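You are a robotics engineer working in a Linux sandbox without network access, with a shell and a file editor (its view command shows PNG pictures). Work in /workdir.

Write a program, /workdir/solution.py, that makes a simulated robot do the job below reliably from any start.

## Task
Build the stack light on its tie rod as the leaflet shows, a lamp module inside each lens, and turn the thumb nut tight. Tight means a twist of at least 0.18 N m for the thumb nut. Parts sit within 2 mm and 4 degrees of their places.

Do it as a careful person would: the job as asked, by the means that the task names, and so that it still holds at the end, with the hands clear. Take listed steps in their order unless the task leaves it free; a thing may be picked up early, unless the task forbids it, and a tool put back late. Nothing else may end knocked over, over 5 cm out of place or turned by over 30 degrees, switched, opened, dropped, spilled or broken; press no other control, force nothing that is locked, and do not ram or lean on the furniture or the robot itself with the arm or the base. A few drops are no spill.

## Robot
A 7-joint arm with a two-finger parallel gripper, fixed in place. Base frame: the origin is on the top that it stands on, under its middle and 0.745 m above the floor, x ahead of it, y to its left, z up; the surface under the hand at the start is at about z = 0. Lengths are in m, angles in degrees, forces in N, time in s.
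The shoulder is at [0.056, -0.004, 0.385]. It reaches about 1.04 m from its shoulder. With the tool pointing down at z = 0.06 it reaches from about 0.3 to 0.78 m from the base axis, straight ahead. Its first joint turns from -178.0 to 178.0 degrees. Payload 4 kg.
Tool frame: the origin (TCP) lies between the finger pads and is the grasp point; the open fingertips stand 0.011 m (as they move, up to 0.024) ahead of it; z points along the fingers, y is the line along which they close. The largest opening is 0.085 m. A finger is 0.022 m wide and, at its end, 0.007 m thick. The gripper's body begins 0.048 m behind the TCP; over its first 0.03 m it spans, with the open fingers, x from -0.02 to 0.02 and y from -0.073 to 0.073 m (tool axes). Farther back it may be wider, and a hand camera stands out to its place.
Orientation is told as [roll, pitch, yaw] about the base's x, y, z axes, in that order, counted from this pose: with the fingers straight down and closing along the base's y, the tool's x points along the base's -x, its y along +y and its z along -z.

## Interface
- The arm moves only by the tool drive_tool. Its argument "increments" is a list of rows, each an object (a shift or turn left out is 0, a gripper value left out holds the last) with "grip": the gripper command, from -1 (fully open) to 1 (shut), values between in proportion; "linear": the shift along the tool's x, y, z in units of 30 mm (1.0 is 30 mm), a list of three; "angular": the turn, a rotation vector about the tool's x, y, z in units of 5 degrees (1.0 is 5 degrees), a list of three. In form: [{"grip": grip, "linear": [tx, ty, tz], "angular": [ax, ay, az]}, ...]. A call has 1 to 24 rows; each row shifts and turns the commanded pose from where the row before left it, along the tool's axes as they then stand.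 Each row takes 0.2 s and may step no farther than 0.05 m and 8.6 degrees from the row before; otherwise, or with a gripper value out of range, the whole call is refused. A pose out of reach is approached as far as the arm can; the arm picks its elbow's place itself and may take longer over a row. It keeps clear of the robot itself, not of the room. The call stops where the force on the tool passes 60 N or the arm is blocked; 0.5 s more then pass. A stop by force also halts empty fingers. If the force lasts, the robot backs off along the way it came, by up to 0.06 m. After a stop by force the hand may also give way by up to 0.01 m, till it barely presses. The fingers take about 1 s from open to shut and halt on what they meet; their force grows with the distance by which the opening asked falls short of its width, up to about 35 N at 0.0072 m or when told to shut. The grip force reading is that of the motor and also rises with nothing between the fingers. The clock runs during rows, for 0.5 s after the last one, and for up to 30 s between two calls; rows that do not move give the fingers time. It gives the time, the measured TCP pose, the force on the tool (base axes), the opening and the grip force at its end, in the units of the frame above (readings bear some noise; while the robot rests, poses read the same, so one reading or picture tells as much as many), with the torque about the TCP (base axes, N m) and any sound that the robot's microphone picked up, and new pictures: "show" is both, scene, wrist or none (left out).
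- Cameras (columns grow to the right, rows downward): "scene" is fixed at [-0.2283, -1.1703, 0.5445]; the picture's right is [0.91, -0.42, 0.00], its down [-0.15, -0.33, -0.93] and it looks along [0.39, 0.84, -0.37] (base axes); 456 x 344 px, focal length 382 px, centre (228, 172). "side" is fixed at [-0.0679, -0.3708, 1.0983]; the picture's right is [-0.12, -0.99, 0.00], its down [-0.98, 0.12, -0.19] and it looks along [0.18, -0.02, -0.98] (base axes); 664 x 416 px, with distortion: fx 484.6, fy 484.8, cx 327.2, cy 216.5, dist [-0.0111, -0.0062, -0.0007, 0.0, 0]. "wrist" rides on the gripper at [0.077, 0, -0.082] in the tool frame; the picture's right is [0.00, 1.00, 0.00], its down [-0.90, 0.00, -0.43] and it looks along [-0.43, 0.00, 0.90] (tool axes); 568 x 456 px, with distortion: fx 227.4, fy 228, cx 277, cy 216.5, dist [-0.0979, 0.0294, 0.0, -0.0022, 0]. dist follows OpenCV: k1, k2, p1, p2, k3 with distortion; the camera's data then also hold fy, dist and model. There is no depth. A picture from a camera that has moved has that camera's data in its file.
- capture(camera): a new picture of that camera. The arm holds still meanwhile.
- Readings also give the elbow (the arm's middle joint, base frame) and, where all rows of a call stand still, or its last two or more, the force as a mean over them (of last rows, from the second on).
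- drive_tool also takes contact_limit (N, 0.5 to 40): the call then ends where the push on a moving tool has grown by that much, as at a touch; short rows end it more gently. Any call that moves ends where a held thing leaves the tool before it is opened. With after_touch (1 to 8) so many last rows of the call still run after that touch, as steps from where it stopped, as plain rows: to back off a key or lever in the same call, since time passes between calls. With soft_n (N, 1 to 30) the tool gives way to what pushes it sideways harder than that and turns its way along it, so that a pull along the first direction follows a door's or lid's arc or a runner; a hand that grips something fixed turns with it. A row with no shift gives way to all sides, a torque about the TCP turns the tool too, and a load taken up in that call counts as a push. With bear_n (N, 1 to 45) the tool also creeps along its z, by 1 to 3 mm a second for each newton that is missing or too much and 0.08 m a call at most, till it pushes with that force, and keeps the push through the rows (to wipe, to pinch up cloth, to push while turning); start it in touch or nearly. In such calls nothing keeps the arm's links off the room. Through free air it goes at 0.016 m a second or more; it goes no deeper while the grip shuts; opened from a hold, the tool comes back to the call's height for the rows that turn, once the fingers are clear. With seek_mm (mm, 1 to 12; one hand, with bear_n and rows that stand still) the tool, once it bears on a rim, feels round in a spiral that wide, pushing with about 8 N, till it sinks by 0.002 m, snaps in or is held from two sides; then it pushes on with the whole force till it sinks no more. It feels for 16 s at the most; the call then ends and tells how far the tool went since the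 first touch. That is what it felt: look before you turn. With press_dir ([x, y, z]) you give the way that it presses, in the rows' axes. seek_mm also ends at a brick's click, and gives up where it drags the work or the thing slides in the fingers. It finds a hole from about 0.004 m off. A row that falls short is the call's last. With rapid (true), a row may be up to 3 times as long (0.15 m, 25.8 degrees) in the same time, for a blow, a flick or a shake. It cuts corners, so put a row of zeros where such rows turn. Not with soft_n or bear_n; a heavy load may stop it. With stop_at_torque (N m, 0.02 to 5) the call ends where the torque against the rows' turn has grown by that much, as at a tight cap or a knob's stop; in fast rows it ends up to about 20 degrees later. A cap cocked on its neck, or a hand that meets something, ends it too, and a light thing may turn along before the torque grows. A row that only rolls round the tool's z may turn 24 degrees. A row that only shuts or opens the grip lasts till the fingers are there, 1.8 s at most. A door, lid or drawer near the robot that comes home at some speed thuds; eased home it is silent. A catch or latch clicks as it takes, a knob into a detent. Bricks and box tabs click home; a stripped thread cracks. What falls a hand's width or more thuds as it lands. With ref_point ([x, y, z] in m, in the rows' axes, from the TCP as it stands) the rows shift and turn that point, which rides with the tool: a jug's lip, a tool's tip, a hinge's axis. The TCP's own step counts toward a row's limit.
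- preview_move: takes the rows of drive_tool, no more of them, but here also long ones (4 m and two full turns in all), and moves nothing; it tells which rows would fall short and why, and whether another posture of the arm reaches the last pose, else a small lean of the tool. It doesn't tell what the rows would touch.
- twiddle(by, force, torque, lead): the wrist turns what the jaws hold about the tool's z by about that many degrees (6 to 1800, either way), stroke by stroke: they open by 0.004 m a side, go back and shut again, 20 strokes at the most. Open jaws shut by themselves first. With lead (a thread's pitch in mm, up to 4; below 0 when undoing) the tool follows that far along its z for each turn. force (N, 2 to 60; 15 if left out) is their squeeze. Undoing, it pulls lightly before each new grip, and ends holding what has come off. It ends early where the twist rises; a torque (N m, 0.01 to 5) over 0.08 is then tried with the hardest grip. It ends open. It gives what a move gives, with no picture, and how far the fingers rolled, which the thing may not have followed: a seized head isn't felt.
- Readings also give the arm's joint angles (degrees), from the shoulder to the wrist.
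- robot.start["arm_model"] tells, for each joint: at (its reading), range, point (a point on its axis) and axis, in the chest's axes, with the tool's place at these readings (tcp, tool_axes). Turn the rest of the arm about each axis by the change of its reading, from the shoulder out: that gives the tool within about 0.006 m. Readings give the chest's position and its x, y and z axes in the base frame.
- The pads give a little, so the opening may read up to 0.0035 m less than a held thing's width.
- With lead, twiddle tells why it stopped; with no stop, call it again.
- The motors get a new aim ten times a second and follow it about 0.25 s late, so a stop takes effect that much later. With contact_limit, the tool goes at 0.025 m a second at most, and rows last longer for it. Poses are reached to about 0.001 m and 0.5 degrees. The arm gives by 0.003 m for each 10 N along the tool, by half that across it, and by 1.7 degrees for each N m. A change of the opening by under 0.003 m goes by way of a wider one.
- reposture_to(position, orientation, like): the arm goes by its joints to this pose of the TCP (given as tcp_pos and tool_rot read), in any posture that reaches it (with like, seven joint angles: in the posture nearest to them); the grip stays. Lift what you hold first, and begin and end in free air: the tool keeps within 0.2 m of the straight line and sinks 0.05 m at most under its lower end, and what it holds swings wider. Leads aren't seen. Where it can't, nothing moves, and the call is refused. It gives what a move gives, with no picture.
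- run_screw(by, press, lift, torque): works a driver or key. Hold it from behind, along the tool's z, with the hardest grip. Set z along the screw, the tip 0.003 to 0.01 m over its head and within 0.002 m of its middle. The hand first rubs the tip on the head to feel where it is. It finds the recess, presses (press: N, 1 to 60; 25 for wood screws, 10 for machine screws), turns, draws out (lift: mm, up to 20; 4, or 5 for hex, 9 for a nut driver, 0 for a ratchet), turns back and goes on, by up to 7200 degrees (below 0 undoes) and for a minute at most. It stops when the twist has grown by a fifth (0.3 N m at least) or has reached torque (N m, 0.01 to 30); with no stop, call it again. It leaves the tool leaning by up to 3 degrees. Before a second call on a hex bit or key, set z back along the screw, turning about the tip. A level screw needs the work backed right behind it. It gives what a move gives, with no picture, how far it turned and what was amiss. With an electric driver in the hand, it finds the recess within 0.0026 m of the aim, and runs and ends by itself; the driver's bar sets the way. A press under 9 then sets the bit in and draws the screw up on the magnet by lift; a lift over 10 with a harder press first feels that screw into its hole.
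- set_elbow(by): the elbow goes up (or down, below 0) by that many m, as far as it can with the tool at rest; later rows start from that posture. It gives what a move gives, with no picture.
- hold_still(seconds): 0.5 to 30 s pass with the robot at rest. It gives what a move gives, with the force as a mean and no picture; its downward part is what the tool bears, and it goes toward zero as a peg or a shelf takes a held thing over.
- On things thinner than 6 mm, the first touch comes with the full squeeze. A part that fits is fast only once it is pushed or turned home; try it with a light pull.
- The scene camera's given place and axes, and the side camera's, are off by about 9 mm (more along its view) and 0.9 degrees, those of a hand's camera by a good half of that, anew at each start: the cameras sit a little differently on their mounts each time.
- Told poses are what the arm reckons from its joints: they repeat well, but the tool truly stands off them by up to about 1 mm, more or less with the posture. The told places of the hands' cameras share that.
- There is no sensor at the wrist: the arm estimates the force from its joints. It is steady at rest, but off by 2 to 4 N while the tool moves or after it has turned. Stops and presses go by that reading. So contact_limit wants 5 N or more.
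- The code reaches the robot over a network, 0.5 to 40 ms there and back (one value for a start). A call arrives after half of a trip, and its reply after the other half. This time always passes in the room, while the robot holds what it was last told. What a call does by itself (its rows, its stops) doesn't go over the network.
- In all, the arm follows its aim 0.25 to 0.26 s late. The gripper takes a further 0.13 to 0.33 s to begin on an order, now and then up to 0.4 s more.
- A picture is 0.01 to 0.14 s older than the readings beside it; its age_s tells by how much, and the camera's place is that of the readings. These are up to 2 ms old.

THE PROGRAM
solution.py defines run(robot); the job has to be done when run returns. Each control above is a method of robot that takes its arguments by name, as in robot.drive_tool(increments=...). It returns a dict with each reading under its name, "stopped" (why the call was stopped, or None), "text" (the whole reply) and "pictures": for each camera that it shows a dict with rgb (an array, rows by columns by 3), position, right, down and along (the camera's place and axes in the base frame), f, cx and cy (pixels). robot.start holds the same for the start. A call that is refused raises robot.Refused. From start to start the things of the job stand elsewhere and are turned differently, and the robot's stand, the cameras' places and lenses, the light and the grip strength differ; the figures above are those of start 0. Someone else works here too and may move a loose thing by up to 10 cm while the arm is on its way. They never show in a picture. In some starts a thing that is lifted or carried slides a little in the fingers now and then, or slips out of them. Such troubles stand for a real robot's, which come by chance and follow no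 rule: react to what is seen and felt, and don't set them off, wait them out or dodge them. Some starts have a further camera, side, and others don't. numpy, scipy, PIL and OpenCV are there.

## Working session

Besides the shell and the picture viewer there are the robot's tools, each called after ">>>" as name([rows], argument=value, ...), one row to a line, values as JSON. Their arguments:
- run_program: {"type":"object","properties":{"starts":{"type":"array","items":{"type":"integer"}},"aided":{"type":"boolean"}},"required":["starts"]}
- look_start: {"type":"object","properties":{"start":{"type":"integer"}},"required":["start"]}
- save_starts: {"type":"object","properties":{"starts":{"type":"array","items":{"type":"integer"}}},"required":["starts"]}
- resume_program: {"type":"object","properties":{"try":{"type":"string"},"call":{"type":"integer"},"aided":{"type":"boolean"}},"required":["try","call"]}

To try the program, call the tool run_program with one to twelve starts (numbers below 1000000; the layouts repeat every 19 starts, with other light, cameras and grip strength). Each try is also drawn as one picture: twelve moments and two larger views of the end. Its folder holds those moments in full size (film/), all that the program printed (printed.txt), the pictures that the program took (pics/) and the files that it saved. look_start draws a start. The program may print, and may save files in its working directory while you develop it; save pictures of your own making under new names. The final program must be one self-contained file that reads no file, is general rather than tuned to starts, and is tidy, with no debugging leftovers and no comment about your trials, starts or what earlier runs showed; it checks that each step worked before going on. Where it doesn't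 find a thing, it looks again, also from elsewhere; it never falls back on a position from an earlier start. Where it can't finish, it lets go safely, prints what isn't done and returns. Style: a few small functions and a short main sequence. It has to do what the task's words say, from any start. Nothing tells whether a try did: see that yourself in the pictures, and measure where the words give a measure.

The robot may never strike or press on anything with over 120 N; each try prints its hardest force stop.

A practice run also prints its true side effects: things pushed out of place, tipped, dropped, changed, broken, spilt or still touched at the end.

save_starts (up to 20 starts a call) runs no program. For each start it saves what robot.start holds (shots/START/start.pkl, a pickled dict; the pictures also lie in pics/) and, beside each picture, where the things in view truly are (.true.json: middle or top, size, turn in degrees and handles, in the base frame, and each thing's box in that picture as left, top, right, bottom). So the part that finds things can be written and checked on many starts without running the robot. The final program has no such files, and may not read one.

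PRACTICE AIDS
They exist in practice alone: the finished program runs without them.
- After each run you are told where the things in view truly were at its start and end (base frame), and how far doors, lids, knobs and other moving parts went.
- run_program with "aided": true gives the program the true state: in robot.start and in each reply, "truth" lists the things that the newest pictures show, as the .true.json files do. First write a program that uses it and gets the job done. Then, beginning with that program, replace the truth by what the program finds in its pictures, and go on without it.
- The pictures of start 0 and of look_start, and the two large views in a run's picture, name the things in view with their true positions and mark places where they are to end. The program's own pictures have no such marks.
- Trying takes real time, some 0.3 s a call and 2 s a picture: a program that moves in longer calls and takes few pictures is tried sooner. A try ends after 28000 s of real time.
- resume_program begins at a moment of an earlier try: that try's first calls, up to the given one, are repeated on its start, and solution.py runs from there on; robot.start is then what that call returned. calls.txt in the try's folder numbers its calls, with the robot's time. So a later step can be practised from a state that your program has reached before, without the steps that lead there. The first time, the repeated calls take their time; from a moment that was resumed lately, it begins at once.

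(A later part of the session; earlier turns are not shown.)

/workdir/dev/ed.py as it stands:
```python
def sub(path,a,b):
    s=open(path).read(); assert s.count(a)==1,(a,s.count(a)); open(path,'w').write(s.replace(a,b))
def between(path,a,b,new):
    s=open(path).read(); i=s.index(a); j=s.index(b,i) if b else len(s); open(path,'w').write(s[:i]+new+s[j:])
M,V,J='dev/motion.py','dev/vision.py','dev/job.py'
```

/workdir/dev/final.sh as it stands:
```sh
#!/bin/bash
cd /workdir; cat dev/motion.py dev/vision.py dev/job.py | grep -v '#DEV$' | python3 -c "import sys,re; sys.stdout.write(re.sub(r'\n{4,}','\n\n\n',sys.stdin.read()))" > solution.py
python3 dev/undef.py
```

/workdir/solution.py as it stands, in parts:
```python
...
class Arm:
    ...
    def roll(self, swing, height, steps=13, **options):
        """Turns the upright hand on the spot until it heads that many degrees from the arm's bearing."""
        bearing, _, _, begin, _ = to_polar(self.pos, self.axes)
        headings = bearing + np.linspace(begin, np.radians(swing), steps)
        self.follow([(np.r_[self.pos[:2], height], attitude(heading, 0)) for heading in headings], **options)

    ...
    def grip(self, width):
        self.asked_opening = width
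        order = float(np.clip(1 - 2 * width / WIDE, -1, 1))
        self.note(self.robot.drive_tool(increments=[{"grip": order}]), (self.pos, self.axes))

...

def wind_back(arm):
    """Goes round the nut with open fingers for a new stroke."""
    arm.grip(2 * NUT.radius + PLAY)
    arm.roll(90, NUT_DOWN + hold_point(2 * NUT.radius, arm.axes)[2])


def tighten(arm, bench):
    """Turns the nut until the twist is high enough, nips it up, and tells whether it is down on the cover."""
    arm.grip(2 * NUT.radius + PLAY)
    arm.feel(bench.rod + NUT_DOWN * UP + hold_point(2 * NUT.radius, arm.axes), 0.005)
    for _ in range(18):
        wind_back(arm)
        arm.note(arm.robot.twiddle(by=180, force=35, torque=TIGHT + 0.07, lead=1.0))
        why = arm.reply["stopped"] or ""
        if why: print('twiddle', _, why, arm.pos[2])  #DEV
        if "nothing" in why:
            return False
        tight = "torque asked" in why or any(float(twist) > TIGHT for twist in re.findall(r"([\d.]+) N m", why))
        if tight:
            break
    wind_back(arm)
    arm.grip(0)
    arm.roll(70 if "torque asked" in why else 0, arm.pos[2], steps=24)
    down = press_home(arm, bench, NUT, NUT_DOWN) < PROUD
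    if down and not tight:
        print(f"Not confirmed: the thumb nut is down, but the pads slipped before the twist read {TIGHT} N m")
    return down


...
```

```bash
cd /workdir && python3 - <<'E'
exec(open('dev/ed.py').read())
sub(J,'''def tighten(arm, bench):
''','''def nip_up(arm):
    """Turns the nut on with the hardest grip. Where that grip is weak the pads slip, so it takes more strokes."""
    for _ in range(5):
        wind_back(arm)
        arm.grip(0)
        firm = arm.reply["gripper_force"] > 30
        arm.roll(70 if firm else 0, arm.pos[2], steps=24)
        if firm:
            break


def tighten(arm, bench):
''')
sub(J,'''    wind_back(arm)
    arm.grip(0)
    arm.roll(70 if "torque asked" in why else 0, arm.pos[2], steps=24)
''','''    nip_up(arm)
''')
E
dev/final.sh; wc -l solution.py; grep -n -i -E "#DEV|spy|truth|trial|run [0-9]|start [0-9]" solution.py; awk 'length>120' solution.py; grep -n "print(" solution.py; cat dev/vision.py
```

```text
unused set()
823 solution.py
769:        print(f"Not confirmed: the thumb nut is down, but the pads slipped before the twist read {TIGHT} N m")
801:            print("Setback:", setback)
823:        print("Not done: still to be fitted are", ", ".join(kind.name for kind, _ in bench.todo))


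# ---- The parts, and how they look

class Kind:
    """A round part: its colour class, the circles (radius, height in mm) of its outline, and where its top points."""

    def __init__(self, name, colour, circles):
        self.name, self.colour, self.upright, self.up = name, colour, self, UP
        self.shell = np.vstack([circle(*c, count=120) for c in circles]) / 1000
        self.radius, _, self.height = self.shell.max(axis=0)
        self.middle = UP * (self.shell[0, 2] + self.height) / 2

    def turned(self, heading, tilt):
        """The same part after a tumble."""
        kind, turn = copy.copy(self), Rotation.from_euler("ZY", [heading, tilt], degrees=True)
        shell = turn.apply(self.shell - self.middle)
        kind.middle, kind.height = -shell[:, 2].min() * UP, np.ptp(shell[:, 2])
        kind.shell, kind.up = shell + kind.middle, turn.apply(self.up)
        return kind

    def tumbled(self):
        """The other ways in which the part can come to rest."""
        if self in (COVER, NUT):
            return [self.turned(heading, 90) for heading in range(0, 360, 30)] + [self.turned(0, 180)]
        return [self.turned(heading, 90) for heading in range(0, 180, 30)]

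    def width(self, axes):
        return np.ptp(self.shell @ axes[:, 1])

    def lies(self):
        return abs(self.up[2]) < 0.5


def circle(radius, height, count=36):
    angles = np.linspace(0, 2 * np.pi, count, endpoint=False)
    return np.column_stack([radius * np.cos(angles), radius * np.sin(angles), np.full(count, height)])


BASE = Kind("base", "dark", [(23.5, 33), (23.5, 60), (20, 63.5), (18.5, 65)])
LAMP = Kind("lamp module", "pale", [(13.5, 0), (13.5, 21)])
SPACER = Kind("tier spacer", "dark", [(18.5, 0), (23.5, 5), (23.5, 13), (18.5, 18)])
COVER = Kind("top cover", "dark", [(18.5, 0), (23.5, 5), (23.5, 16.5)])
NUT = Kind("thumb nut", "yellow", [(6.5, 0), (12.1, 5), (12.1, 14)])
LENSES = [Kind(name + " lens", colour, [(23, 0), (23, 32)])
          for name, colour in [("white", "pale"), ("green", "green"), ("yellow", "yellow"), ("red", "red")]]
KINDS = [BASE, LAMP, SPACER, COVER, NUT] + LENSES

# The leaflet's steps, bottom up: each part and the height of its underside. The nut begins at the top of its thread.
STACK = [(kind, seat + 0.04 * tier) for tier, lens in enumerate(LENSES)
         for kind, seat in [(LAMP, 0.065), (lens, 0.06), (SPACER if tier < 3 else COVER, 0.087)]] + [(NUT, 0.229)]
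ROD_TIP, NUT_DOWN = 0.234, 0.223
PROUD = 0.0025  # how much too high a seated part may feel
TIGHT = 0.18  # N m

BENCH_BLUE = np.array([0.71, 0.88, 1.0], np.float32)
COMPASS = circle(1, 0, 48)[:, :2]


def hue(rgb):
    return np.log(rgb[..., :2] / rgb[..., 2:])


def bench_colour(rgb):
    """The colour that the bare bench would have at each pixel."""
    blue = (abs(hue(rgb / BENCH_BLUE)) < [0.17, 0.1]).all(axis=2) & (rgb[..., 2] > 60)
    usual = np.median(rgb[blue], axis=0) if blue.any() else 180 * BENCH_BLUE
    blue &= np.linalg.norm(hue(rgb / usual), axis=2) < 0.06
    sums = cv2.GaussianBlur(np.dstack([rgb * blue[..., None], blue]), (0, 0), 20)
    return (sums[..., :3] + 0.01 * usual) / (sums[..., 3:] + 0.01)


class View:
    """A picture of the hand camera. mount is the shift and turn by which the camera sits off its told place."""

    def __init__(self, picture, mount):
        self.picture, self.mount = picture, mount
        rgb = cv2.GaussianBlur(picture["rgb"].astype(np.float32), (0, 0), 0.7) + 4
        tone = rgb / bench_colour(rgb)
        red, green = hue(tone).transpose(2, 0, 1)
        self.light = tone.mean(axis=2)
        self.masks = {"bench": (np.hypot(red, green) < 0.085) & (self.light > 0.4), "red": red - green > 0.65,
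                      "green": green - red > 0.25, "yellow": (green > 0.36) & (abs(red - green - 0.32) < 0.32)}
        grey = ~np.any(list(self.masks.values()), axis=0)
        self.masks.update(dark=grey & (self.light < 0.62), pale=grey & (self.light > 0.62) & (red > 0),
                          bluish=np.hypot(red, green) < 0.17)
        balanced = tone * BENCH_BLUE
        self.tint = balanced[..., :2] - balanced[..., 2:]

    def camera(self):
        axes = np.array([self.picture[k] for k in ("right", "down", "along")]).T
        return self.picture["position"] + axes @ self.mount[:3], axes @ cv2.Rodrigues(self.mount[3:])[0]

    def distort(self, xy):
        k1, k2, p1, p2, k3 = self.picture["dist"][:5]
        r2 = (xy**2).sum(axis=-1, keepdims=True)
        xy = xy * (1 + r2 * (k1 + r2 * (k2 + r2 * k3)) + 2 * xy @ [[p2], [p1]]) + r2 * [p2, p1]
        return xy * [self.picture["f"], self.picture["fy"]] + [self.picture["cx"] - 0.5, self.picture["cy"] - 0.5]

    def project(self, points):
        eye, axes = self.camera()
        seen = (points - eye) @ axes
        return self.distort(np.clip(seen[..., :2] / np.maximum(seen[..., 2:], 1e-6), -3, 3))

    def ground(self, pixel, height):
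        """The point at this height that a pixel shows."""
        xy = np.zeros(2)
        for _ in range(8):
            xy += (pixel - self.distort(xy)) / self.picture["f"]
        eye, axes = self.camera()
        ray = axes @ np.r_[xy, 1]
        return eye + ray * (height - eye[2]) / min(ray[2], -0.01)

    def sample(self, image, pixels):
        pixels = np.float32(pixels)
        values = cv2.remap(np.float32(image), pixels.reshape(-1, *pixels.shape[-2:]), None, cv2.INTER_LINEAR)
        return values.reshape(pixels.shape[:-1] + image.shape[2:])

    def at(self, image, points):
        return self.sample(image, self.project(points))

    def share(self, colour, points):
        return self.at(self.masks[colour], points).mean()

    def outline(self, shell):
        """Points spread evenly along the rim of a convex shape as the picture shows it."""
        rim = shell[(self.project(shell) @ COMPASS.T).argmax(axis=0)]
        rim = np.vstack([rim, rim[0]])
        way = np.r_[0, np.linalg.norm(np.diff(self.project(rim), axis=0), axis=1).cumsum()]
        return np.column_stack([np.interp(np.arange(48) / 48 * way[-1], way, column) for column in rim.T])

    def edges(self, kind, pixels, outward, span):
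        """How far outside the outline's pixels the picture's edges lie, and which of them stand clear."""
        image, behind = (self.light[..., None], "pale") if kind is BASE else (self.tint, "bluish")
        steps = np.arange(-span, span + 0.01, 0.125)
        strips = self.sample(image, pixels[:, None] + outward[:, None] * steps[:, None])
        if kind.upright is LAMP:
            strips = np.minimum(strips, 0.03)
        slopes = np.linalg.norm(ndimage.gaussian_filter1d(strips, 4, axis=1, order=1, mode="nearest"), axis=2)
        offsets = steps[slopes.argmax(axis=1)]
        beyond = self.sample(self.masks[behind], pixels + outward * (offsets[:, None] + 3.5))
        return offsets, (beyond > 0.5) & (slopes.max(axis=1) > 0.0015)

    def fit(self, kind, spot):
        """Slides a part's outline onto the edges; gives the share of it that agrees, how the part lies, and where."""
        for span in (5, 5, 2.5, 2.5):
            points = self.outline(kind.shell + spot)
            pixels = self.project(points)
            outward = (np.roll(pixels, -1, axis=0) - np.roll(pixels, 1, axis=0)) @ [[0, -1], [1, 0]]
            outward /= np.linalg.norm(outward, axis=1, keepdims=True) + 1e-9
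            offsets, clear = self.edges(kind, pixels, outward, span)
            nudges = [[0.001, 0, 0], [0, 0.001, 0], np.cross(UP, points - spot) * np.radians(3) * kind.lies()]
            moves = [((self.project(points + nudge) - pixels) * outward).sum(axis=1) for nudge in nudges]
            rates, weights = np.column_stack([*moves, np.ones(len(pixels))]), clear
            for _ in range(6):
                shift = np.linalg.solve(rates.T * weights @ rates + 0.01 * np.eye(4), rates.T * weights @ offsets)
                weights = clear / (1 + ((offsets - rates @ shift) / 0.5)**2)
            x, y, turn, swell = shift.clip(-8, 8)
            kind, spot = kind.turned(3 * turn, 0) if kind.lies() else kind, spot + np.array([x, y, 0]) / 1000
        self.bloat = swell  #DEV
        return weights.mean() * (-1.6 < swell < 1.1), kind, spot

    def wall_colour(self, points):
        red, green = self.at(self.tint, points).mean(axis=0) > 0.05
        return ["pale", "green", "red", "yellow"][2 * red + green]

    def side_matches(self, kind, body):
        """A lying part is mostly of its own colour, and a lamp module shows its diodes."""
        plain = self.share(kind.colour, body)
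        if kind.upright in LENSES:
            return plain > 0.85 and self.wall_colour(body) == kind.colour
        diodes = (self.at(self.tint, body).min(axis=1) > 0.14).mean()
        return plain > 0.55 and (diodes > 0.03 or kind.upright is not LAMP)

    def top_matches(self, kind, spot, body):
        """A lens is hollow, the cover has a pale disc, a lamp module has a bore, and the nut is brass and flat."""
        part, middle = kind.upright, spot + kind.middle
        wall = self.wall_colour(middle + circle(0.0217, 0))
        if part in LENSES:
            return wall == kind.colour and self.share("bench", middle + circle(0.002, 0)) > 0.5
        top = (self.fit(NUT, spot)[2] if part is NUT else spot) + kind.height * UP
        bore, face, rim = (np.median(self.at(self.light, top + circle(r, 0))) for r in (0.002, 0.009, 0.019))
        if part in (SPACER, COVER):
            solid = self.share("bench", top + circle(0.011, 0)) < 0.3
            return solid and wall == "pale" and (face > rim + 0.33) == (kind is COVER)
        brass = self.share("yellow", body) > 0.22 * self.at(self.masks["yellow"] | (self.light < 1.1), body).mean()
        face_lights = self.at(self.light, top + np.vstack([circle(r, 0) for r in (0.006, 0.0075, 0.009, 0.01)]))
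        flat = face_lights.std() < 0.15 * face_lights.mean()
        return bore < 0.95 * face and (brass and flat == (kind is NUT) if part is NUT else face > 1.1 and not brass)

    def looks_like(self, kind, spot):
        """Tells apart things with the same outline."""
        if kind is BASE:
            plate, surround = spot + circle(0.038, 0), spot + circle(0.075, 0)
            return self.share("pale", plate) > 0.3 and self.share("bench", surround) > 0.25
        spokes = kind.shell[::4] - kind.middle
        body = spot + kind.middle + np.vstack([size * spokes for size in np.arange(0.1, 1, 0.2)])
        return self.side_matches(kind, body) if kind.lies() else self.top_matches(kind, spot, body)

    def confirm(self, kind, spot):
        """The exact place of a thing that should stand about here, or None."""
        agreement, kind, spot = self.fit(kind, spot)
        return spot if agreement > 0.25 and self.looks_like(kind, spot) else None

    def find(self, kinds, least=0.5):
        """The fits of all things of these kinds that the picture shows on the bench."""
        eye, fits, things = self.camera()[0], [], []
        patches = {colour: blobs(self.masks[colour]) for colour in {kind.colour for kind in kinds}}
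        silhouettes = blobs(~self.masks["bench"])
        for kind in kinds:
            for pixel, area in patches[kind.colour] + silhouettes:
                spot = self.ground(pixel, kind.middle[2]) - kind.middle
                if np.linalg.norm(eye - spot) < 1.4 * eye[2]:
                    due = cv2.contourArea(cv2.convexHull(np.float32(self.project(kind.shell[::5] + spot))))
                    if 0.45 * due < area < 1.9 * due:
                        fits.append(self.fit(kind, spot))
        for agreement, kind, spot in sorted(fits, key=lambda fit: -fit[0]):
            taken = any(near(spot, s, max(kind.radius, k.radius) + 0.005) for _, k, s in things)
            if agreement > least and not taken and self.looks_like(kind, spot):
                things.append((agreement, kind, spot))
        return things


def blobs(mask):
    """The middle and the area of each patch in a mask, and of each round lobe of a patch."""
    contours = cv2.findContours(np.uint8(mask), cv2.RETR_LIST, cv2.CHAIN_APPROX_SIMPLE)[0]
    moments = [cv2.moments(cv2.convexHull(contour)) for contour in contours]
    found = [(np.array([m["m10"], m["m01"]]) / m["m00"], m["m00"]) for m in moments if 30 < m["m00"] < 20000]
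    depth = ndimage.gaussian_filter(ndimage.distance_transform_edt(cv2.medianBlur(np.uint8(mask), 9)), 1)
    for row, column in np.argwhere((depth == ndimage.maximum_filter(depth, 5)) & (depth > 4)):
        if all(np.linalg.norm(pixel - [column, row]) > 3 for pixel, _ in found):
            found.append((np.array([column, row]), 4 * (depth[row, column] + 1)**2))
    return found


def near(spot, other, distance=0.02):
    return np.linalg.norm((spot - other)[..., :2], axis=-1) < distance


def calibrate(views, mount):
    """Sets the camera's mount so that all views put each thing in the same place."""
    def disagreement(guess):
        mount[:] = guess / 1000
        places = np.array([view.ground(pixel, kind.middle[2]) for view, kind, pixel, _ in sights])
        return 1000 * np.concatenate([places[i, :2] - places[j, :2] for i, j in pairs] + [mount / 20])

    for _ in range(2):
        sights = [(view, kind, view.project(spot + kind.middle), spot)
                  for view in views for _, kind, spot in view.find(KINDS)]
        pairs = [(i, j) for i, a in enumerate(sights) for j, b in enumerate(sights[:i])
                 if a[1] is b[1] and near(a[3], b[3], 0.025)]
        mount[:] = least_squares(disagreement, 1000 * mount, loss="soft_l1", f_scale=0.5).x / 1000
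    print('mount', np.round(mount * 1000, 1), len(sights), np.median(abs(disagreement(mount * 1000))))  #DEV
```

>>> run_program(starts=[100,101,102,103,104,105,106,107,108,109,110,111])

```text
start 100: the program ran to its end; ended at 942 s after 470 calls; force stops 0; side effects: none; picture: runs/043_start100/film.png
truly, at the start (base frame, m): lamp module middle [0.349, -0.553, 0.011], turned -102.0 degrees; white lens middle [0.195, -0.596, 0.016], turned 49.0 degrees; tier spacer middle [0.39, -0.397, 0.009], turned -69.0 degrees; lamp module middle [0.279, -0.561, 0.011], turned -74.0 degrees; green lens middle [0.408, -0.62, 0.016], turned -95.0 degrees; tier spacer middle [0.183, -0.424, 0.009], turned 95.0 degrees; lamp module middle [0.206, -0.241, 0.011], turned -126.0 degrees; yellow lens middle [0.08, -0.644, 0.016], turned 134.0 degrees; tier spacer middle [0.293, -0.653, 0.009], turned -179.0 degrees; lamp module middle [0.221, -0.346, 0.011], turned 154.0 degrees; red lens middle [0.199, -0.807, 0.016], turned 7.0 degrees; top cover middle [0.31, -0.369, 0.009], turned -117.0 degrees; thumb nut middle [0.064, -0.448, 0.007], turned 174.0 degrees
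truly, at the end (base frame, m): lamp module middle [0.246, -0.485, 0.076], turned -112.0 degrees; white lens middle [0.246, -0.485, 0.076], turned -11.0 degrees; tier spacer middle [0.246, -0.486, 0.096], turned -84.0 degrees; lamp module middle [0.246, -0.484, 0.195], turned 146.0 degrees; green lens middle [0.246, -0.486, 0.116], turned -129.0 degrees; tier spacer middle [0.246, -0.485, 0.175], turned 17.0 degrees; lamp module middle [0.246, -0.485, 0.155], turned -130.0 degrees; yellow lens middle [0.246, -0.485, 0.155], turned -169.0 degrees; tier spacer middle [0.246, -0.485, 0.136], turned 105.0 degrees; lamp module middle [0.246, -0.485, 0.116], turned 159.0 degrees; red lens middle [0.246, -0.485, 0.195], turned 11.0 degrees; top cover middle [0.245, -0.485, 0.215], turned -132.0 degrees; thumb nut middle [0.246, -0.485, 0.23], turned 48.0 degrees; stack light leaflet middle [0.577, -0.547, 0.133], turned -92.0 degrees

start 101: the program ran to its end; ended at 1115 s after 563 calls; force stops 0; side effects: none; picture: runs/043_start101/film.png
truly, at the start (base frame, m): lamp module middle [0.398, -0.112, 0.011], turned 149.0 degrees; white lens middle [0.327, -0.281, 0.016], turned -108.0 degrees; tier spacer middle [0.391, 0.116, 0.009], turned 170.0 degrees; lamp module middle [0.408, -0.019, 0.011], turned -130.0 degrees; green lens middle [0.779, -0.271, 0.016], turned 96.0 degrees; tier spacer middle [0.361, -0.2, 0.009], turned -52.0 degrees; lamp module middle [0.336, -0.028, 0.011], turned -124.0 degrees; yellow lens middle [0.568, -0.337, 0.016], turned 85.0 degrees; tier spacer middle [0.63, -0.259, 0.009], turned -37.0 degrees; lamp module middle [0.558, 0.061, 0.011], turned -117.0 degrees; red lens middle [0.601, -0.025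, 0.016], turned -147.0 degrees; top cover middle [0.305, -0.118, 0.009], turned -129.0 degrees; thumb nut middle [0.479, -0.264, 0.007], turned 119.0 degrees
truly, at the end (base frame, m): lamp module middle [0.482, -0.133, 0.076], turned 163.0 degrees; white lens middle [0.482, -0.133, 0.076], turned -73.0 degrees; tier spacer middle [0.482, -0.134, 0.136], turned -165.0 degrees; lamp module middle [0.482, -0.133, 0.116], turned -131.0 degrees; green lens middle [0.482, -0.133, 0.116], turned 36.0 degrees; tier spacer middle [0.482, -0.133, 0.096], turned -24.0 degrees; lamp module middle [0.482, -0.133, 0.155], turned -113.0 degrees; yellow lens middle [0.482, -0.134, 0.155], turned 53.0 degrees; tier spacer middle [0.482, -0.134, 0.175], turned -109.0 degrees; lamp module middle [0.482, -0.133, 0.195], turned 147.0 degrees; red lens middle [0.482, -0.134, 0.195], turned 160.0 degrees; top cover middle [0.482, -0.134, 0.215], turned -104.0 degrees; thumb nut middle [0.482, -0.134, 0.23], turned 3.0 degrees; stack light leaflet middle [0.713, 0.092, 0.133], turned -45.0 degrees
Setback: the arm was held up on its way
Setback: the tier spacer is not in its place
Setback: the arm was held up on its way
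Setback: the tier spacer is not in its place

start 102: the program ran to its end; ended at 1136 s after 582 calls; force stops 0; side effects: none; picture: runs/043_start102/film.png
truly, at the start (base frame, m): lamp module middle [0.206, 0.302, 0.011], turned -63.0 degrees; white lens middle [0.395, 0.554, 0.016], turned 122.0 degrees; tier spacer middle [0.054, 0.375, 0.009], turned -36.0 degrees; lamp module middle [0.411, 0.21, 0.011], turned -21.0 degrees; green lens middle [0.448, 0.658, 0.016], turned -164.0 degrees; tier spacer middle [0.173, 0.377, 0.009], turned -30.0 degrees; lamp module middle [0.112, 0.244, 0.011], turned -26.0 degrees; yellow lens middle [0.367, 0.328, 0.016], turned 8.0 degrees; tier spacer middle [0.555, 0.537, 0.009], turned -97.0 degrees; lamp module middle [0.275, 0.563, 0.011], turned -73.0 degrees; red lens middle [0.346, 0.625, 0.016], turned 24.0 degrees; top cover middle [0.192, 0.554, 0.009], turned -112.0 degrees; thumb nut middle [0.475, 0.517, 0.007], turned 166.0 degrees; stack light leaflet middle [0.039, 0.61, 0.133], turned 46.0 degrees
truly, at the end (base frame, m): lamp module middle [0.274, 0.411, 0.155], turned 142.0 degrees; white lens middle [0.275, 0.411, 0.076], turned 52.0 degrees; tier spacer middle [0.275, 0.411, 0.136], turned -156.0 degrees; lamp module middle [0.276, 0.411, 0.076], turned 98.0 degrees; green lens middle [0.275, 0.411, 0.116], turned 126.0 degrees; tier spacer middle [0.275, 0.412, 0.175], turned -134.0 degrees; lamp module middle [0.275, 0.411, 0.195], turned 100.0 degrees; yellow lens middle [0.275, 0.411, 0.155], turned -60.0 degrees; tier spacer middle [0.275, 0.412, 0.096], turned -68.0 degrees; lamp module middle [0.275, 0.411, 0.116], turned 167.0 degrees; red lens middle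 [0.275, 0.411, 0.195], turned -66.0 degrees; top cover middle [0.275, 0.411, 0.215], turned 100.0 degrees; thumb nut middle [0.275, 0.411, 0.23], turned 31.0 degrees; stack light leaflet middle [0.039, 0.61, 0.133], turned 46.0 degrees

start 103: the program ran to its end; ended at 1138 s after 601 calls; force stops 0; side effects: none; picture: runs/043_start103/film.png
truly, at the start (base frame, m): lamp module middle [0.418, 0.262, 0.011], turned 42.0 degrees; white lens middle [0.459, -0.043, 0.016], turned 109.0 degrees; tier spacer middle [0.454, 0.145, 0.009], turned -5.0 degrees; lamp module middle [0.044, 0.381, 0.011], turned -82.0 degrees; green lens middle [0.633, 0.295, 0.016], turned 89.0 degrees; tier spacer middle [0.641, 0.192, 0.009], turned 9.0 degrees; lamp module middle [0.331, 0.386, 0.011], turned -85.0 degrees; yellow lens middle [0.304, 0.059, 0.016], turned 139.0 degrees; tier spacer middle [0.553, 0.264, 0.009], turned -72.0 degrees; lamp module middle [0.154, 0.242, 0.011], turned -147.0 degrees; red lens middle [0.52, 0.352, 0.016], turned 35.0 degrees; top cover middle [0.142, 0.347, 0.009], turned -148.0 degrees; thumb nut middle [0.336, 0.3, 0.007], turned -173.0 degrees; stack light leaflet middle [0.353, 0.526, 0.133], turned -1.0 degrees
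truly, at the end (base frame, m): lamp module middle [0.335, 0.195, 0.116], turned -94.0 degrees; white lens middle [0.335, 0.196, 0.076], turned 178.0 degrees; tier spacer middle [0.335, 0.196, 0.175], turned -164.0 degrees; lamp module middle [0.335, 0.196, 0.195], turned 83.0 degrees; green lens middle [0.335, 0.196, 0.116], turned 24.0 degrees; tier spacer middle [0.336, 0.195, 0.096], turned -35.0 degrees; lamp module middle [0.335, 0.195, 0.076], turned 124.0 degrees; yellow lens middle [0.335, 0.196, 0.155], turned -89.0 degrees; tier spacer middle [0.335, 0.195, 0.136], turned -144.0 degrees; lamp module middle [0.335, 0.196, 0.155], turned -104.0 degrees; red lens middle [0.335, 0.196, 0.195], turned -62.0 degrees; top cover middle [0.334, 0.196, 0.214], turned 9.0 degrees; thumb nut middle [0.335, 0.196, 0.23], turned 4.0 degrees; stack light leaflet middle [0.353, 0.526, 0.133], turned -1.0 degrees

start 104: the program ran to its end; ended at 957 s after 473 calls; force stops 0; side effects: none; picture: runs/043_start104/film.png
truly, at the start (base frame, m): lamp module middle [0.694, -0.224, 0.011], turned -161.0 degrees; white lens middle [0.339, -0.274, 0.016], turned 147.0 degrees; tier spacer middle [0.711, -0.288, 0.009], turned -70.0 degrees; lamp module middle [0.501, -0.076, 0.011], turned -118.0 degrees; green lens middle [0.505, -0.349, 0.016], turned 84.0 degrees; tier spacer middle [0.448, -0.142, 0.009], turned -88.0 degrees; lamp module middle [0.569, -0.141, 0.011], turned -96.0 degrees; yellow lens middle [0.604, -0.372, 0.016], turned 131.0 degrees; tier spacer middle [0.447, -0.007, 0.009], turned 158.0 degrees; lamp module middle [0.426, -0.292, 0.011], turned -155.0 degrees; red lens middle [0.434, -0.225, 0.016], turned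 -33.0 degrees; top cover middle [0.465, -0.418, 0.009], turned 94.0 degrees; thumb nut middle [0.323, -0.359, 0.007], turned 11.0 degrees
truly, at the end (base frame, m): lamp module middle [0.565, -0.247, 0.076], turned -176.0 degrees; white lens middle [0.565, -0.246, 0.076], turned -169.0 degrees; tier spacer middle [0.565, -0.246, 0.096], turned -65.0 degrees; lamp module middle [0.565, -0.246, 0.155], turned 151.0 degrees; green lens middle [0.565, -0.246, 0.116], turned 60.0 degrees; tier spacer middle [0.565, -0.246, 0.136], turned -4.0 degrees; lamp module middle [0.565, -0.246, 0.116], turned -125.0 degrees; yellow lens middle [0.565, -0.247, 0.155], turned 75.0 degrees; tier spacer middle [0.565, -0.246, 0.175], turned 33.0 degrees; lamp module middle [0.565, -0.246, 0.195], turned 118.0 degrees; red lens middle [0.565, -0.246, 0.195], turned -37.0 degrees; top cover middle [0.565, -0.247, 0.215], turned 98.0 degrees; thumb nut middle [0.565, -0.246, 0.23], turned -90.0 degrees; stack light leaflet middle [0.595, -0.568, 0.133], turned 179.0 degrees

start 105: the program ran to its end; ended at 904 s after 458 calls; force stops 0; side effects: none; picture: runs/043_start105/film.png
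truly, at the start (base frame, m): lamp module middle [0.341, 0.133, 0.011], turned 17.0 degrees; white lens middle [0.546, 0.072, 0.016], turned 52.0 degrees; tier spacer middle [0.619, 0.212, 0.009], turned -140.0 degrees; lamp module middle [0.714, 0.281, 0.011], turned -70.0 degrees; green lens middle [0.61, 0.113, 0.016], turned -156.0 degrees; tier spacer middle [0.497, -0.149, 0.009], turned -42.0 degrees; lamp module middle [0.728, 0.175, 0.011], turned -76.0 degrees; yellow lens middle [0.532, 0.259, 0.016], turned 54.0 degrees; tier spacer middle [0.494, -0.011, 0.009], turned 32.0 degrees; lamp module middle [0.759, 0.383, 0.011], turned 34.0 degrees; red lens middle [0.402, 0.078, 0.016], turned 81.0 degrees; top cover middle [0.411, 0.247, 0.009], turned 86.0 degrees; thumb nut middle [0.644, 0.285, 0.007], turned 52.0 degrees
truly, at the end (base frame, m): lamp module middle [0.503, 0.155, 0.195], turned 93.0 degrees; white lens middle [0.503, 0.155, 0.076], turned -24.0 degrees; tier spacer middle [0.503, 0.155, 0.096], turned -97.0 degrees; lamp module middle [0.503, 0.155, 0.116], turned -61.0 degrees; green lens middle [0.503, 0.155, 0.116], turned -80.0 degrees; tier spacer middle [0.504, 0.155, 0.136], turned -77.0 degrees; lamp module middle [0.503, 0.155, 0.076], turned -62.0 degrees; yellow lens middle [0.503, 0.155, 0.155], turned 37.0 degrees; tier spacer middle [0.503, 0.155, 0.175], turned -32.0 degrees; lamp module middle [0.503, 0.155, 0.155], turned 33.0 degrees; red lens middle [0.503, 0.155, 0.195], turned 96.0 degrees; top cover middle [0.503, 0.155, 0.215], turned 64.0 degrees; thumb nut middle [0.503, 0.155, 0.23], turned -101.0 degrees; stack light leaflet middle [0.739, -0.019, 0.133], turned -135.0 degrees

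start 106: the program ran to its end; ended at 1045 s after 509 calls; force stops 0; side effects: none; picture: runs/043_start106/film.png
truly, at the start (base frame, m): lamp module middle [0.293, -0.271, 0.011], turned 175.0 degrees; white lens middle [0.125, -0.324, 0.016], turned -31.0 degrees; tier spacer middle [0.358, -0.201, 0.009], turned 108.0 degrees; lamp module middle [0.209, -0.294, 0.011], turned -94.0 degrees; green lens middle [0.078, -0.488, 0.016], turned 163.0 degrees; tier spacer middle [0.162, -0.533, 0.009], turned -136.0 degrees; lamp module middle [0.295, -0.364, 0.011], turned 116.0 degrees; yellow lens middle [0.331, -0.453, 0.016], turned 164.0 degrees; tier spacer middle [0.3, -0.705, 0.009], turned 38.0 degrees; lamp module middle [0.381, -0.571, 0.011], turned -19.0 degrees; red lens middle [0.316, -0.562, 0.016], turned 161.0 degrees; top cover middle [0.365, -0.357, 0.009], turned 174.0 degrees; thumb nut middle [-0.009, -0.537, 0.007], turned -141.0 degrees
truly, at the end (base frame, m): lamp module middle [0.197, -0.435, 0.116], turned 174.0 degrees; white lens middle [0.196, -0.435, 0.076], turned -6.0 degrees; tier spacer middle [0.197, -0.435, 0.096], turned 117.0 degrees; lamp module middle [0.196, -0.435, 0.155], turned -86.0 degrees; green lens middle [0.197, -0.436, 0.116], turned 107.0 degrees; tier spacer middle [0.196, -0.435, 0.175], turned 165.0 degrees; lamp module middle [0.197, -0.435, 0.076], turned 101.0 degrees; yellow lens middle [0.196, -0.435, 0.155], turned 140.0 degrees; tier spacer middle [0.196, -0.436, 0.136], turned 23.0 degrees; lamp module middle [0.196, -0.435, 0.195], turned -131.0 degrees; red lens middle [0.196, -0.436, 0.195], turned 140.0 degrees; top cover middle [0.196, -0.435, 0.214], turned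 76.0 degrees; thumb nut middle [0.196, -0.435, 0.23], turned 79.0 degrees; stack light leaflet middle [0.516, -0.463, 0.133], turned -90.0 degrees

start 107: the program ran to its end; ended at 942 s after 480 calls; force stops 0; side effects: none; picture: runs/043_start107/film.png
truly, at the start (base frame, m): lamp module middle [0.451, 0.196, 0.011], turned 109.0 degrees; white lens middle [0.581, 0.226, 0.016], turned -157.0 degrees; tier spacer middle [0.24, 0.226, 0.009], turned -128.0 degrees; lamp module middle [0.169, 0.223, 0.011], turned -81.0 degrees; green lens middle [0.485, -0.008, 0.016], turned -83.0 degrees; tier spacer middle [0.349, -0.063, 0.009], turned 117.0 degrees; lamp module middle [0.436, -0.085, 0.011], turned -136.0 degrees; yellow lens middle [0.599, 0.024, 0.016], turned -65.0 degrees; tier spacer middle [0.734, 0.262, 0.009], turned -52.0 degrees; lamp module middle [0.363, 0.176, 0.011], turned 116.0 degrees; red lens middle [0.676, 0.089, 0.016], turned -91.0 degrees; top cover middle [0.241, 0.035, 0.009], turned -73.0 degrees; thumb nut middle [0.375, 0.24, 0.007], turned 143.0 degrees; stack light leaflet middle [0.378, 0.418, 0.133], turned 1.0 degrees
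truly, at the end (base frame, m): lamp module middle [0.434, 0.096, 0.155], turned 19.0 degrees; white lens middle [0.435, 0.096, 0.076], turned 173.0 degrees; tier spacer middle [0.435, 0.096, 0.136], turned -178.0 degrees; lamp module middle [0.434, 0.096, 0.076], turned 164.0 degrees; green lens middle [0.435, 0.096, 0.116], turned -58.0 degrees; tier spacer middle [0.435, 0.097, 0.175], turned 19.0 degrees; lamp module middle [0.435, 0.096, 0.116], turned -105.0 degrees; yellow lens middle [0.435, 0.096, 0.155], turned -36.0 degrees; tier spacer middle [0.435, 0.097, 0.096], turned -76.0 degrees; lamp module middle [0.435, 0.097, 0.195], turned -157.0 degrees; red lens middle [0.435, 0.096, 0.195], turned -85.0 degrees; top cover middle [0.434, 0.096, 0.215], turned -153.0 degrees; thumb nut middle [0.435, 0.096, 0.23], turned 103.0 degrees; stack light leaflet middle [0.378, 0.418, 0.133], turned 1.0 degrees

start 108: the program ran to its end; ended at 939 s after 478 calls; force stops 0; side effects: none; picture: runs/043_start108/film.png
truly, at the start (base frame, m): lamp module middle [0.378, -0.188, 0.011], turned 163.0 degrees; white lens middle [0.167, -0.671, 0.016], turned -35.0 degrees; tier spacer middle [0.068, -0.442, 0.009], turned -115.0 degrees; lamp module middle [0.207, -0.244, 0.011], turned 141.0 degrees; green lens middle [0.245, -0.515, 0.016], turned -152.0 degrees; tier spacer middle [0.148, -0.483, 0.009], turned -106.0 degrees; lamp module middle [0.409, -0.289, 0.011], turned 61.0 degrees; yellow lens middle [0.416, -0.366, 0.016], turned 108.0 degrees; tier spacer middle [0.322, -0.556, 0.009], turned -108.0 degrees; lamp module middle [0.319, -0.282, 0.011], turned -53.0 degrees; red lens middle [0.413, -0.679, 0.016], turned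 -178.0 degrees; top cover middle [0.334, -0.463, 0.009], turned -41.0 degrees; thumb nut middle [0.04, -0.347, 0.007], turned 91.0 degrees
truly, at the end (base frame, m): lamp module middle [0.247, -0.385, 0.116], turned 138.0 degrees; white lens middle [0.246, -0.385, 0.076], turned -5.0 degrees; tier spacer middle [0.247, -0.385, 0.096], turned -21.0 degrees; lamp module middle [0.246, -0.385, 0.155], turned 160.0 degrees; green lens middle [0.247, -0.385, 0.116], turned 133.0 degrees; tier spacer middle [0.247, -0.385, 0.136], turned -9.0 degrees; lamp module middle [0.246, -0.385, 0.195], turned 29.0 degrees; yellow lens middle [0.247, -0.385, 0.155], turned 67.0 degrees; tier spacer middle [0.247, -0.385, 0.175], turned 175.0 degrees; lamp module middle [0.246, -0.386, 0.076], turned -62.0 degrees; red lens middle [0.247, -0.385, 0.195], turned 154.0 degrees; top cover middle [0.247, -0.384, 0.215], turned 180.0 degrees; thumb nut middle [0.246, -0.385, 0.23], turned -15.0 degrees; stack light leaflet middle [0.578, -0.382, 0.133], turned -89.0 degrees

start 109: the program ran to its end; ended at 1057 s after 487 calls; force stops 0; side effects: none; picture: runs/043_start109/film.png
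truly, at the start (base frame, m): lamp module middle [0.484, -0.066, 0.011], turned 107.0 degrees; white lens middle [0.316, 0.282, 0.016], turned -127.0 degrees; tier spacer middle [0.769, 0.296, 0.009], turned 15.0 degrees; lamp module middle [0.727, 0.231, 0.011], turned 23.0 degrees; green lens middle [0.634, 0.102, 0.016], turned -75.0 degrees; tier spacer middle [0.497, 0.288, 0.009], turned -10.0 degrees; lamp module middle [0.612, 0.194, 0.011], turned -42.0 degrees; yellow lens middle [0.372, -0.05, 0.016], turned -96.0 degrees; tier spacer middle [0.493, 0.026, 0.009], turned 76.0 degrees; lamp module middle [0.344, 0.124, 0.011], turned 117.0 degrees; red lens middle [0.429, -0.18, 0.016], turned -146.0 degrees; top cover middle [0.72, 0.135, 0.009], turned 60.0 degrees; thumb nut middle [0.418, 0.321, 0.007], turned -5.0 degrees; stack light leaflet middle [0.731, -0.088, 0.133], turned -134.0 degrees
truly, at the end (base frame, m): lamp module middle [0.503, 0.155, 0.116], turned 136.0 degrees; white lens middle [0.503, 0.155, 0.076], turned 113.0 degrees; tier spacer middle [0.503, 0.155, 0.096], turned 30.0 degrees; lamp module middle [0.503, 0.155, 0.076], turned 33.0 degrees; green lens middle [0.503, 0.155, 0.116], turned -26.0 degrees; tier spacer middle [0.503, 0.155, 0.136], turned -35.0 degrees; lamp module middle [0.503, 0.155, 0.155], turned -7.0 degrees; yellow lens middle [0.504, 0.155, 0.155], turned -50.0 degrees; tier spacer middle [0.504, 0.155, 0.175], turned 83.0 degrees; lamp module middle [0.504, 0.155, 0.195], turned -165.0 degrees; red lens middle [0.504, 0.155, 0.195], turned -109.0 degrees; top cover middle [0.503, 0.155, 0.215], turned 65.0 degrees; thumb nut middle [0.503, 0.155, 0.23], turned -170.0 degrees; stack light leaflet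 middle [0.731, -0.088, 0.133], turned -134.0 degrees
Setback: the fingers missed the thumb nut
Setback: the thumb nut is not in its place
Not confirmed: the thumb nut is down, but the pads slipped before the twist read 0.18 N m

start 110: the program ran to its end; ended at 1045 s after 532 calls; force stops 0; side effects: none; picture: runs/043_start110/film.png
truly, at the start (base frame, m): lamp module middle [0.678, 0.093, 0.011], turned -136.0 degrees; white lens middle [0.461, 0.1, 0.016], turned -40.0 degrees; tier spacer middle [0.443, 0.299, 0.009], turned -13.0 degrees; lamp module middle [0.559, 0.305, 0.011], turned -86.0 degrees; green lens middle [0.725, 0.0, 0.016], turned 79.0 degrees; tier spacer middle [0.805, 0.262, 0.009], turned 154.0 degrees; lamp module middle [0.293, 0.286, 0.011], turned -5.0 degrees; yellow lens middle [0.588, 0.171, 0.016], turned 74.0 degrees; tier spacer middle [0.536, 0.371, 0.009], turned 159.0 degrees; lamp module middle [0.68, 0.147, 0.011], turned 65.0 degrees; red lens middle [0.557, 0.064, 0.016], turned 159.0 degrees; top cover middle [0.37, 0.074, 0.009], turned 105.0 degrees; thumb nut middle [0.638, 0.276, 0.007], turned 10.0 degrees
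truly, at the end (base frame, m): lamp module middle [0.485, 0.195, 0.116], turned -86.0 degrees; white lens middle [0.485, 0.196, 0.076], turned -116.0 degrees; tier spacer middle [0.485, 0.195, 0.096], turned -35.0 degrees; lamp module middle [0.485, 0.195, 0.155], turned -101.0 degrees; green lens middle [0.485, 0.196, 0.116], turned 124.0 degrees; tier spacer middle [0.486, 0.195, 0.136], turned 144.0 degrees; lamp module middle [0.485, 0.196, 0.076], turned 22.0 degrees; yellow lens middle [0.485, 0.195, 0.155], turned -76.0 degrees; tier spacer middle [0.485, 0.195, 0.175], turned 145.0 degrees; lamp module middle [0.485, 0.195, 0.195], turned 18.0 degrees; red lens middle [0.485, 0.195, 0.195], turned 146.0 degrees; top cover middle [0.484, 0.196, 0.215], turned 120.0 degrees; thumb nut middle [0.485, 0.196, 0.23], turned -122.0 degrees; stack light leaflet middle [0.49, 0.523, 0.133], turned 2.0 degrees
Setback: the arm was held up on its way
Setback: the tier spacer is not in its place

start 111: the program ran to its end; ended at 1126 s after 579 calls; force stops 0; side effects: none; picture: runs/043_start111/film.png
truly, at the start (base frame, m): lamp module middle [0.011, -0.464, 0.011], turned 147.0 degrees; white lens middle [0.305, -0.55, 0.016], turned -156.0 degrees; tier spacer middle [0.199, -0.503, 0.009], turned 43.0 degrees; lamp module middle [0.069, -0.341, 0.011], turned 132.0 degrees; green lens middle [0.22, -0.674, 0.016], turned 111.0 degrees; tier spacer middle [0.066, -0.235, 0.009], turned 140.0 degrees; lamp module middle [0.304, -0.137, 0.011], turned -34.0 degrees; yellow lens middle [0.141, -0.633, 0.016], turned 128.0 degrees; tier spacer middle [0.297, -0.372, 0.009], turned -51.0 degrees; lamp module middle [0.222, -0.288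, 0.011], turned 77.0 degrees; red lens middle [-0.052, -0.475, 0.016], turned 171.0 degrees; top cover middle [0.28, -0.27, 0.009], turned -173.0 degrees; thumb nut middle [0.087, -0.442, 0.007], turned 87.0 degrees
truly, at the end (base frame, m): lamp module middle [0.146, -0.384, 0.076], turned -133.0 degrees; white lens middle [0.146, -0.385, 0.076], turned 93.0 degrees; tier spacer middle [0.146, -0.385, 0.096], turned -78.0 degrees; lamp module middle [0.146, -0.385, 0.195], turned -52.0 degrees; green lens middle [0.146, -0.385, 0.116], turned -17.0 degrees; tier spacer middle [0.146, -0.384, 0.175], turned 171.0 degrees; lamp module middle [0.146, -0.385, 0.155], turned 163.0 degrees; yellow lens middle [0.146, -0.384, 0.155], turned 58.0 degrees; tier spacer middle [0.146, -0.384, 0.136], turned 128.0 degrees; lamp module middle [0.146, -0.385, 0.116], turned 87.0 degrees; red lens middle [0.146, -0.385, 0.195], turned -135.0 degrees; top cover middle [0.146, -0.385, 0.214], turned 147.0 degrees; thumb nut middle [0.146, -0.385, 0.23], turned -21.0 degrees; stack light leaflet middle [0.473, -0.403, 0.133], turned -92.0 degrees
```

```bash
cd /workdir; cp solution.py old/solution_043.py; ls runs/043_start109; tail -90 runs/043_start109/calls.txt | cut -c1-220; for s in 101 110; do grep -v -E "drive_tool|reposture|capture" runs/043_start$s/calls.txt | head; done
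```

```text
calls.txt
film
film.png
pics
printed.txt
solution.py
398 701.6 s reposture_to
399 703.4 s drive_tool
400 704.4 s reposture_to
401 706.2 s drive_tool
402 707.3 s reposture_to
403 708.6 s drive_tool
404 710.1 s drive_tool
405 712.6 s drive_tool
406 714.7 s drive_tool
407 716.1 s drive_tool
408 719.0 s drive_tool
409 719.7 s drive_tool
410 722.8 s drive_tool
411 732.1 s twiddle
412 732.8 s drive_tool
413 736.2 s drive_tool
414 745.5 s twiddle
415 746.2 s drive_tool
416 749.7 s drive_tool
417 759.5 s twiddle
418 760.3 s drive_tool
419 763.7 s drive_tool
420 773.3 s twiddle
421 774.0 s drive_tool
422 777.5 s drive_tool
423 787.0 s twiddle
424 787.8 s drive_tool
425 791.2 s drive_tool
426 800.8 s twiddle
427 801.5 s drive_tool
428 805.0 s drive_tool
429 814.6 s twiddle
430 815.3 s drive_tool
431 818.8 s drive_tool
432 828.4 s twiddle
433 829.1 s drive_tool
434 832.6 s drive_tool
435 842.1 s twiddle
436 842.9 s drive_tool
437 846.3 s drive_tool
438 855.9 s twiddle
439 856.6 s drive_tool
440 860.0 s drive_tool
441 869.6 s twiddle
442 870.4 s drive_tool
443 873.8 s drive_tool
444 885.3 s twiddle
445 886.1 s drive_tool
446 889.5 s drive_tool
447 908.4 s twiddle
448 909.2 s drive_tool
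449 912.6 s drive_tool
450 931.5 s twiddle
451 932.3 s drive_tool
452 935.8 s drive_tool
453 947.5 s twiddle
454 948.2 s drive_tool
455 951.6 s drive_tool
456 963.4 s twiddle
457 964.1 s drive_tool
458 967.6 s drive_tool
459 978.7 s twiddle
460 979.4 s drive_tool
461 982.9 s drive_tool
462 994.0 s twiddle
463 995.3 s drive_tool
464 998.8 s drive_tool
465 999.9 s drive_tool
466 1005.2 s drive_tool
467 1006.3 s drive_tool
468 1009.5 s drive_tool
469 1010.6 s drive_tool
470 1015.9 s drive_tool
471 1017.2 s drive_tool
472 1020.3 s drive_tool
473 1021.7 s drive_tool
474 1027.0 s drive_tool
475 1028.1 s drive_tool
476 1031.2 s drive_tool
477 1032.5 s drive_tool
478 1037.9 s drive_tool
479 1039.0 s drive_tool
480 1042.1 s drive_tool
481 1043.4 s drive_tool
482 1048.8 s drive_tool
483 1049.9 s drive_tool
484 1051.4 s drive_tool
485 1052.7 s drive_tool
486 1055.1 s drive_tool
487 1057.3 s drive_tool
499 862.4 s twiddle
502 876.1 s twiddle
505 889.8 s twiddle
508 903.2 s twiddle
511 917.3 s twiddle
514 931.3 s twiddle
517 944.9 s twiddle
520 958.6 s twiddle
523 972.6 s twiddle
526 986.3 s twiddle
474 822.9 s twiddle
477 836.6 s twiddle
480 850.3 s twiddle
483 864.0 s twiddle
486 877.7 s twiddle
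489 891.3 s twiddle
492 904.7 s twiddle
495 918.4 s twiddle
498 932.1 s twiddle
501 945.8 s twiddle
```

View /workdir/runs/043_start109/film.png

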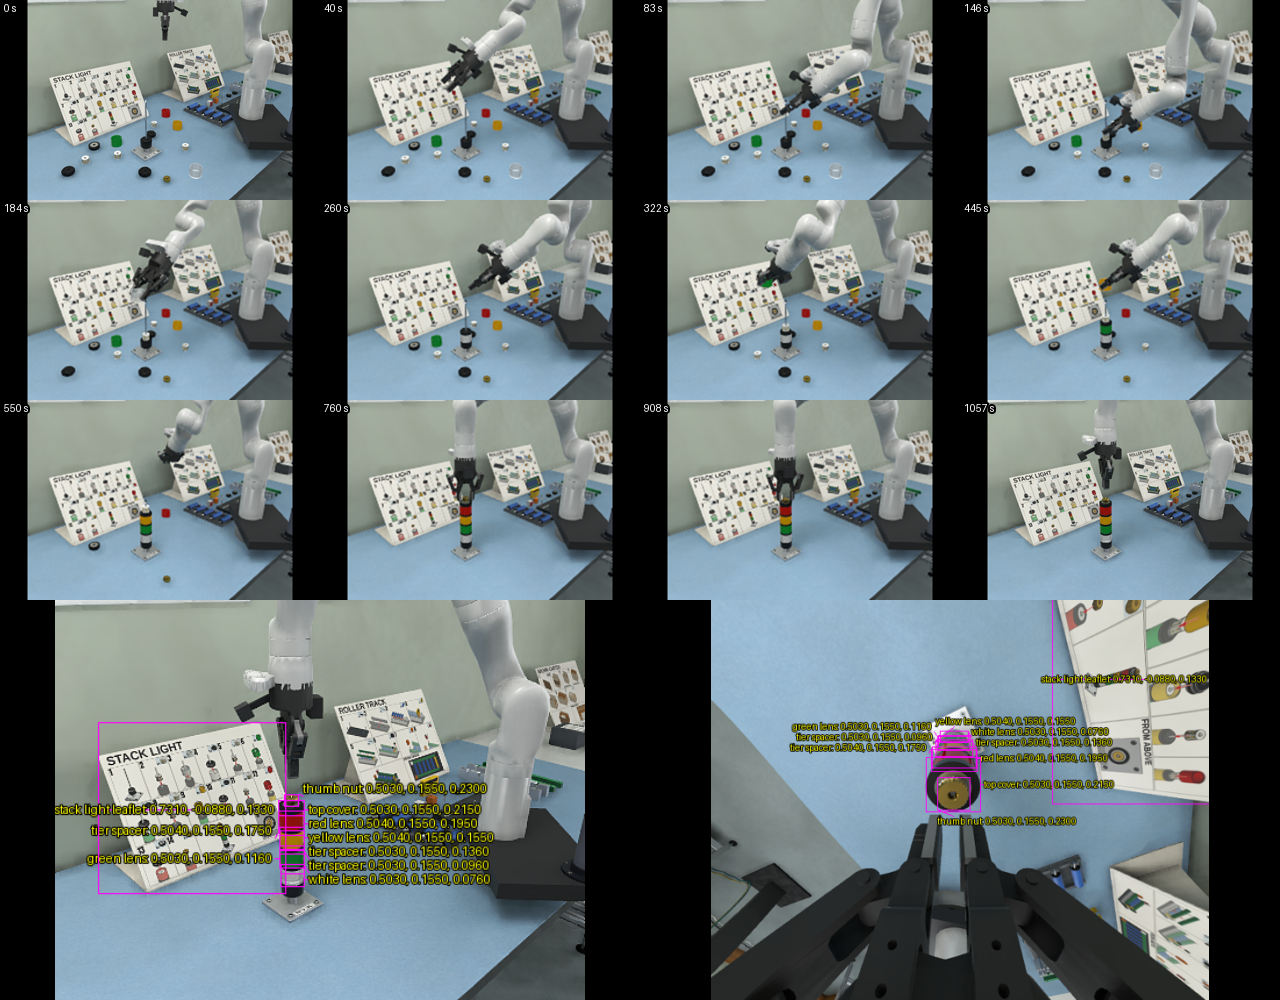

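```bash
cd /workdir && sed -n 368,398p runs/043_start109/calls.txt | tr '\n' ';'; echo; cat dev/res_nut3.py; cat runs/041*/printed.txt | cut -c1-200; for s in 100 101 102 103 104 105 106 107 108 109 110 111; do echo -n "$s twiddles $(grep -c twiddle runs/043_start$s/calls.txt) after-last "; awk '/twiddle/{n=0;next}{n++}END{print n}' runs/043_start$s/calls.txt; done
```

```text
368 653.5 s drive_tool;369 655.6 s drive_tool;370 656.6 s reposture_to;371 658.0 s drive_tool;372 659.3 s drive_tool;373 662.2 s drive_tool;374 664.4 s drive_tool;375 666.2 s drive_tool;376 667.2 s reposture_to;377 667.2 s capture;378 668.6 s drive_tool;379 669.3 s reposture_to;380 670.7 s drive_tool;381 672.7 s drive_tool;382 672.8 s capture;383 673.6 s drive_tool;384 676.1 s drive_tool;385 677.4 s drive_tool;386 679.7 s drive_tool;387 682.2 s drive_tool;388 683.9 s reposture_to;389 684.6 s drive_tool;390 685.7 s drive_tool;391 687.9 s drive_tool;392 692.5 s drive_tool;393 694.1 s drive_tool;394 695.0 s drive_tool;395 696.7 s drive_tool;396 698.8 s reposture_to;397 700.5 s drive_tool;398 701.6 s reposture_to;


def run(robot):
    arm = Arm(robot); out = []
    def yaw():
        r = robot.capture(camera='wrist'); return [t['yaw'] for t in r.get('truth') or [] if 'nut' in t['name']][0]
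    arm.grip(0.038); z = NUT_DOWN + hold_point(2 * NUT.radius, arm.axes)[2]
    for p in range(5):
        arm.roll(-70, z); arm.grip(0); arm.roll(90, z, steps=20); arm.grip(0.034)
        for k in range(16):
            arm.grip(0); arm.roll(80 - 10 * k, z, steps=4); t1 = arm.reply['torque'][2]
            arm.grip(0.034); t2 = arm.reply['torque'][2]
            out.append((p, 2060 + (226 - yaw()) % 360, t1, t2))
    np.save('gauge.npy', np.array(out))
    A = np.array(out)
    for a in range(2120, 2340, 20):
        m = (A[:, 1] >= a) & (A[:, 1] < a + 20); d = A[m, 2] - A[m, 3]
        if m.any(): print(a, m.sum(), A[m, 1].mean().round(), d.mean().round(3), d.std().round(3))
2140 5 2158.0 0.122 0.042
2160 10 2173.0 0.072 0.041
2180 10 2193.0 0.089 0.049
2200 10 2213.0 0.067 0.061
2220 10 2232.0 0.098 0.062
2240 10 2252.0 0.126 0.047
2260 10 2272.0 0.172 0.069
2280 10 2291.0 0.228 0.062
2300 5 2306.0 0.226 0.034
100 twiddles 12 after-last 14
101 twiddles 14 after-last 25
102 twiddles 12 after-last 14
103 twiddles 12 after-last 14
104 twiddles 12 after-last 14
105 twiddles 12 after-last 14
106 twiddles 12 after-last 14
107 twiddles 12 after-last 14
108 twiddles 12 after-last 14
109 twiddles 18 after-last 25
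110 twiddles 12 after-last 25
111 twiddles 12 after-last 25
```

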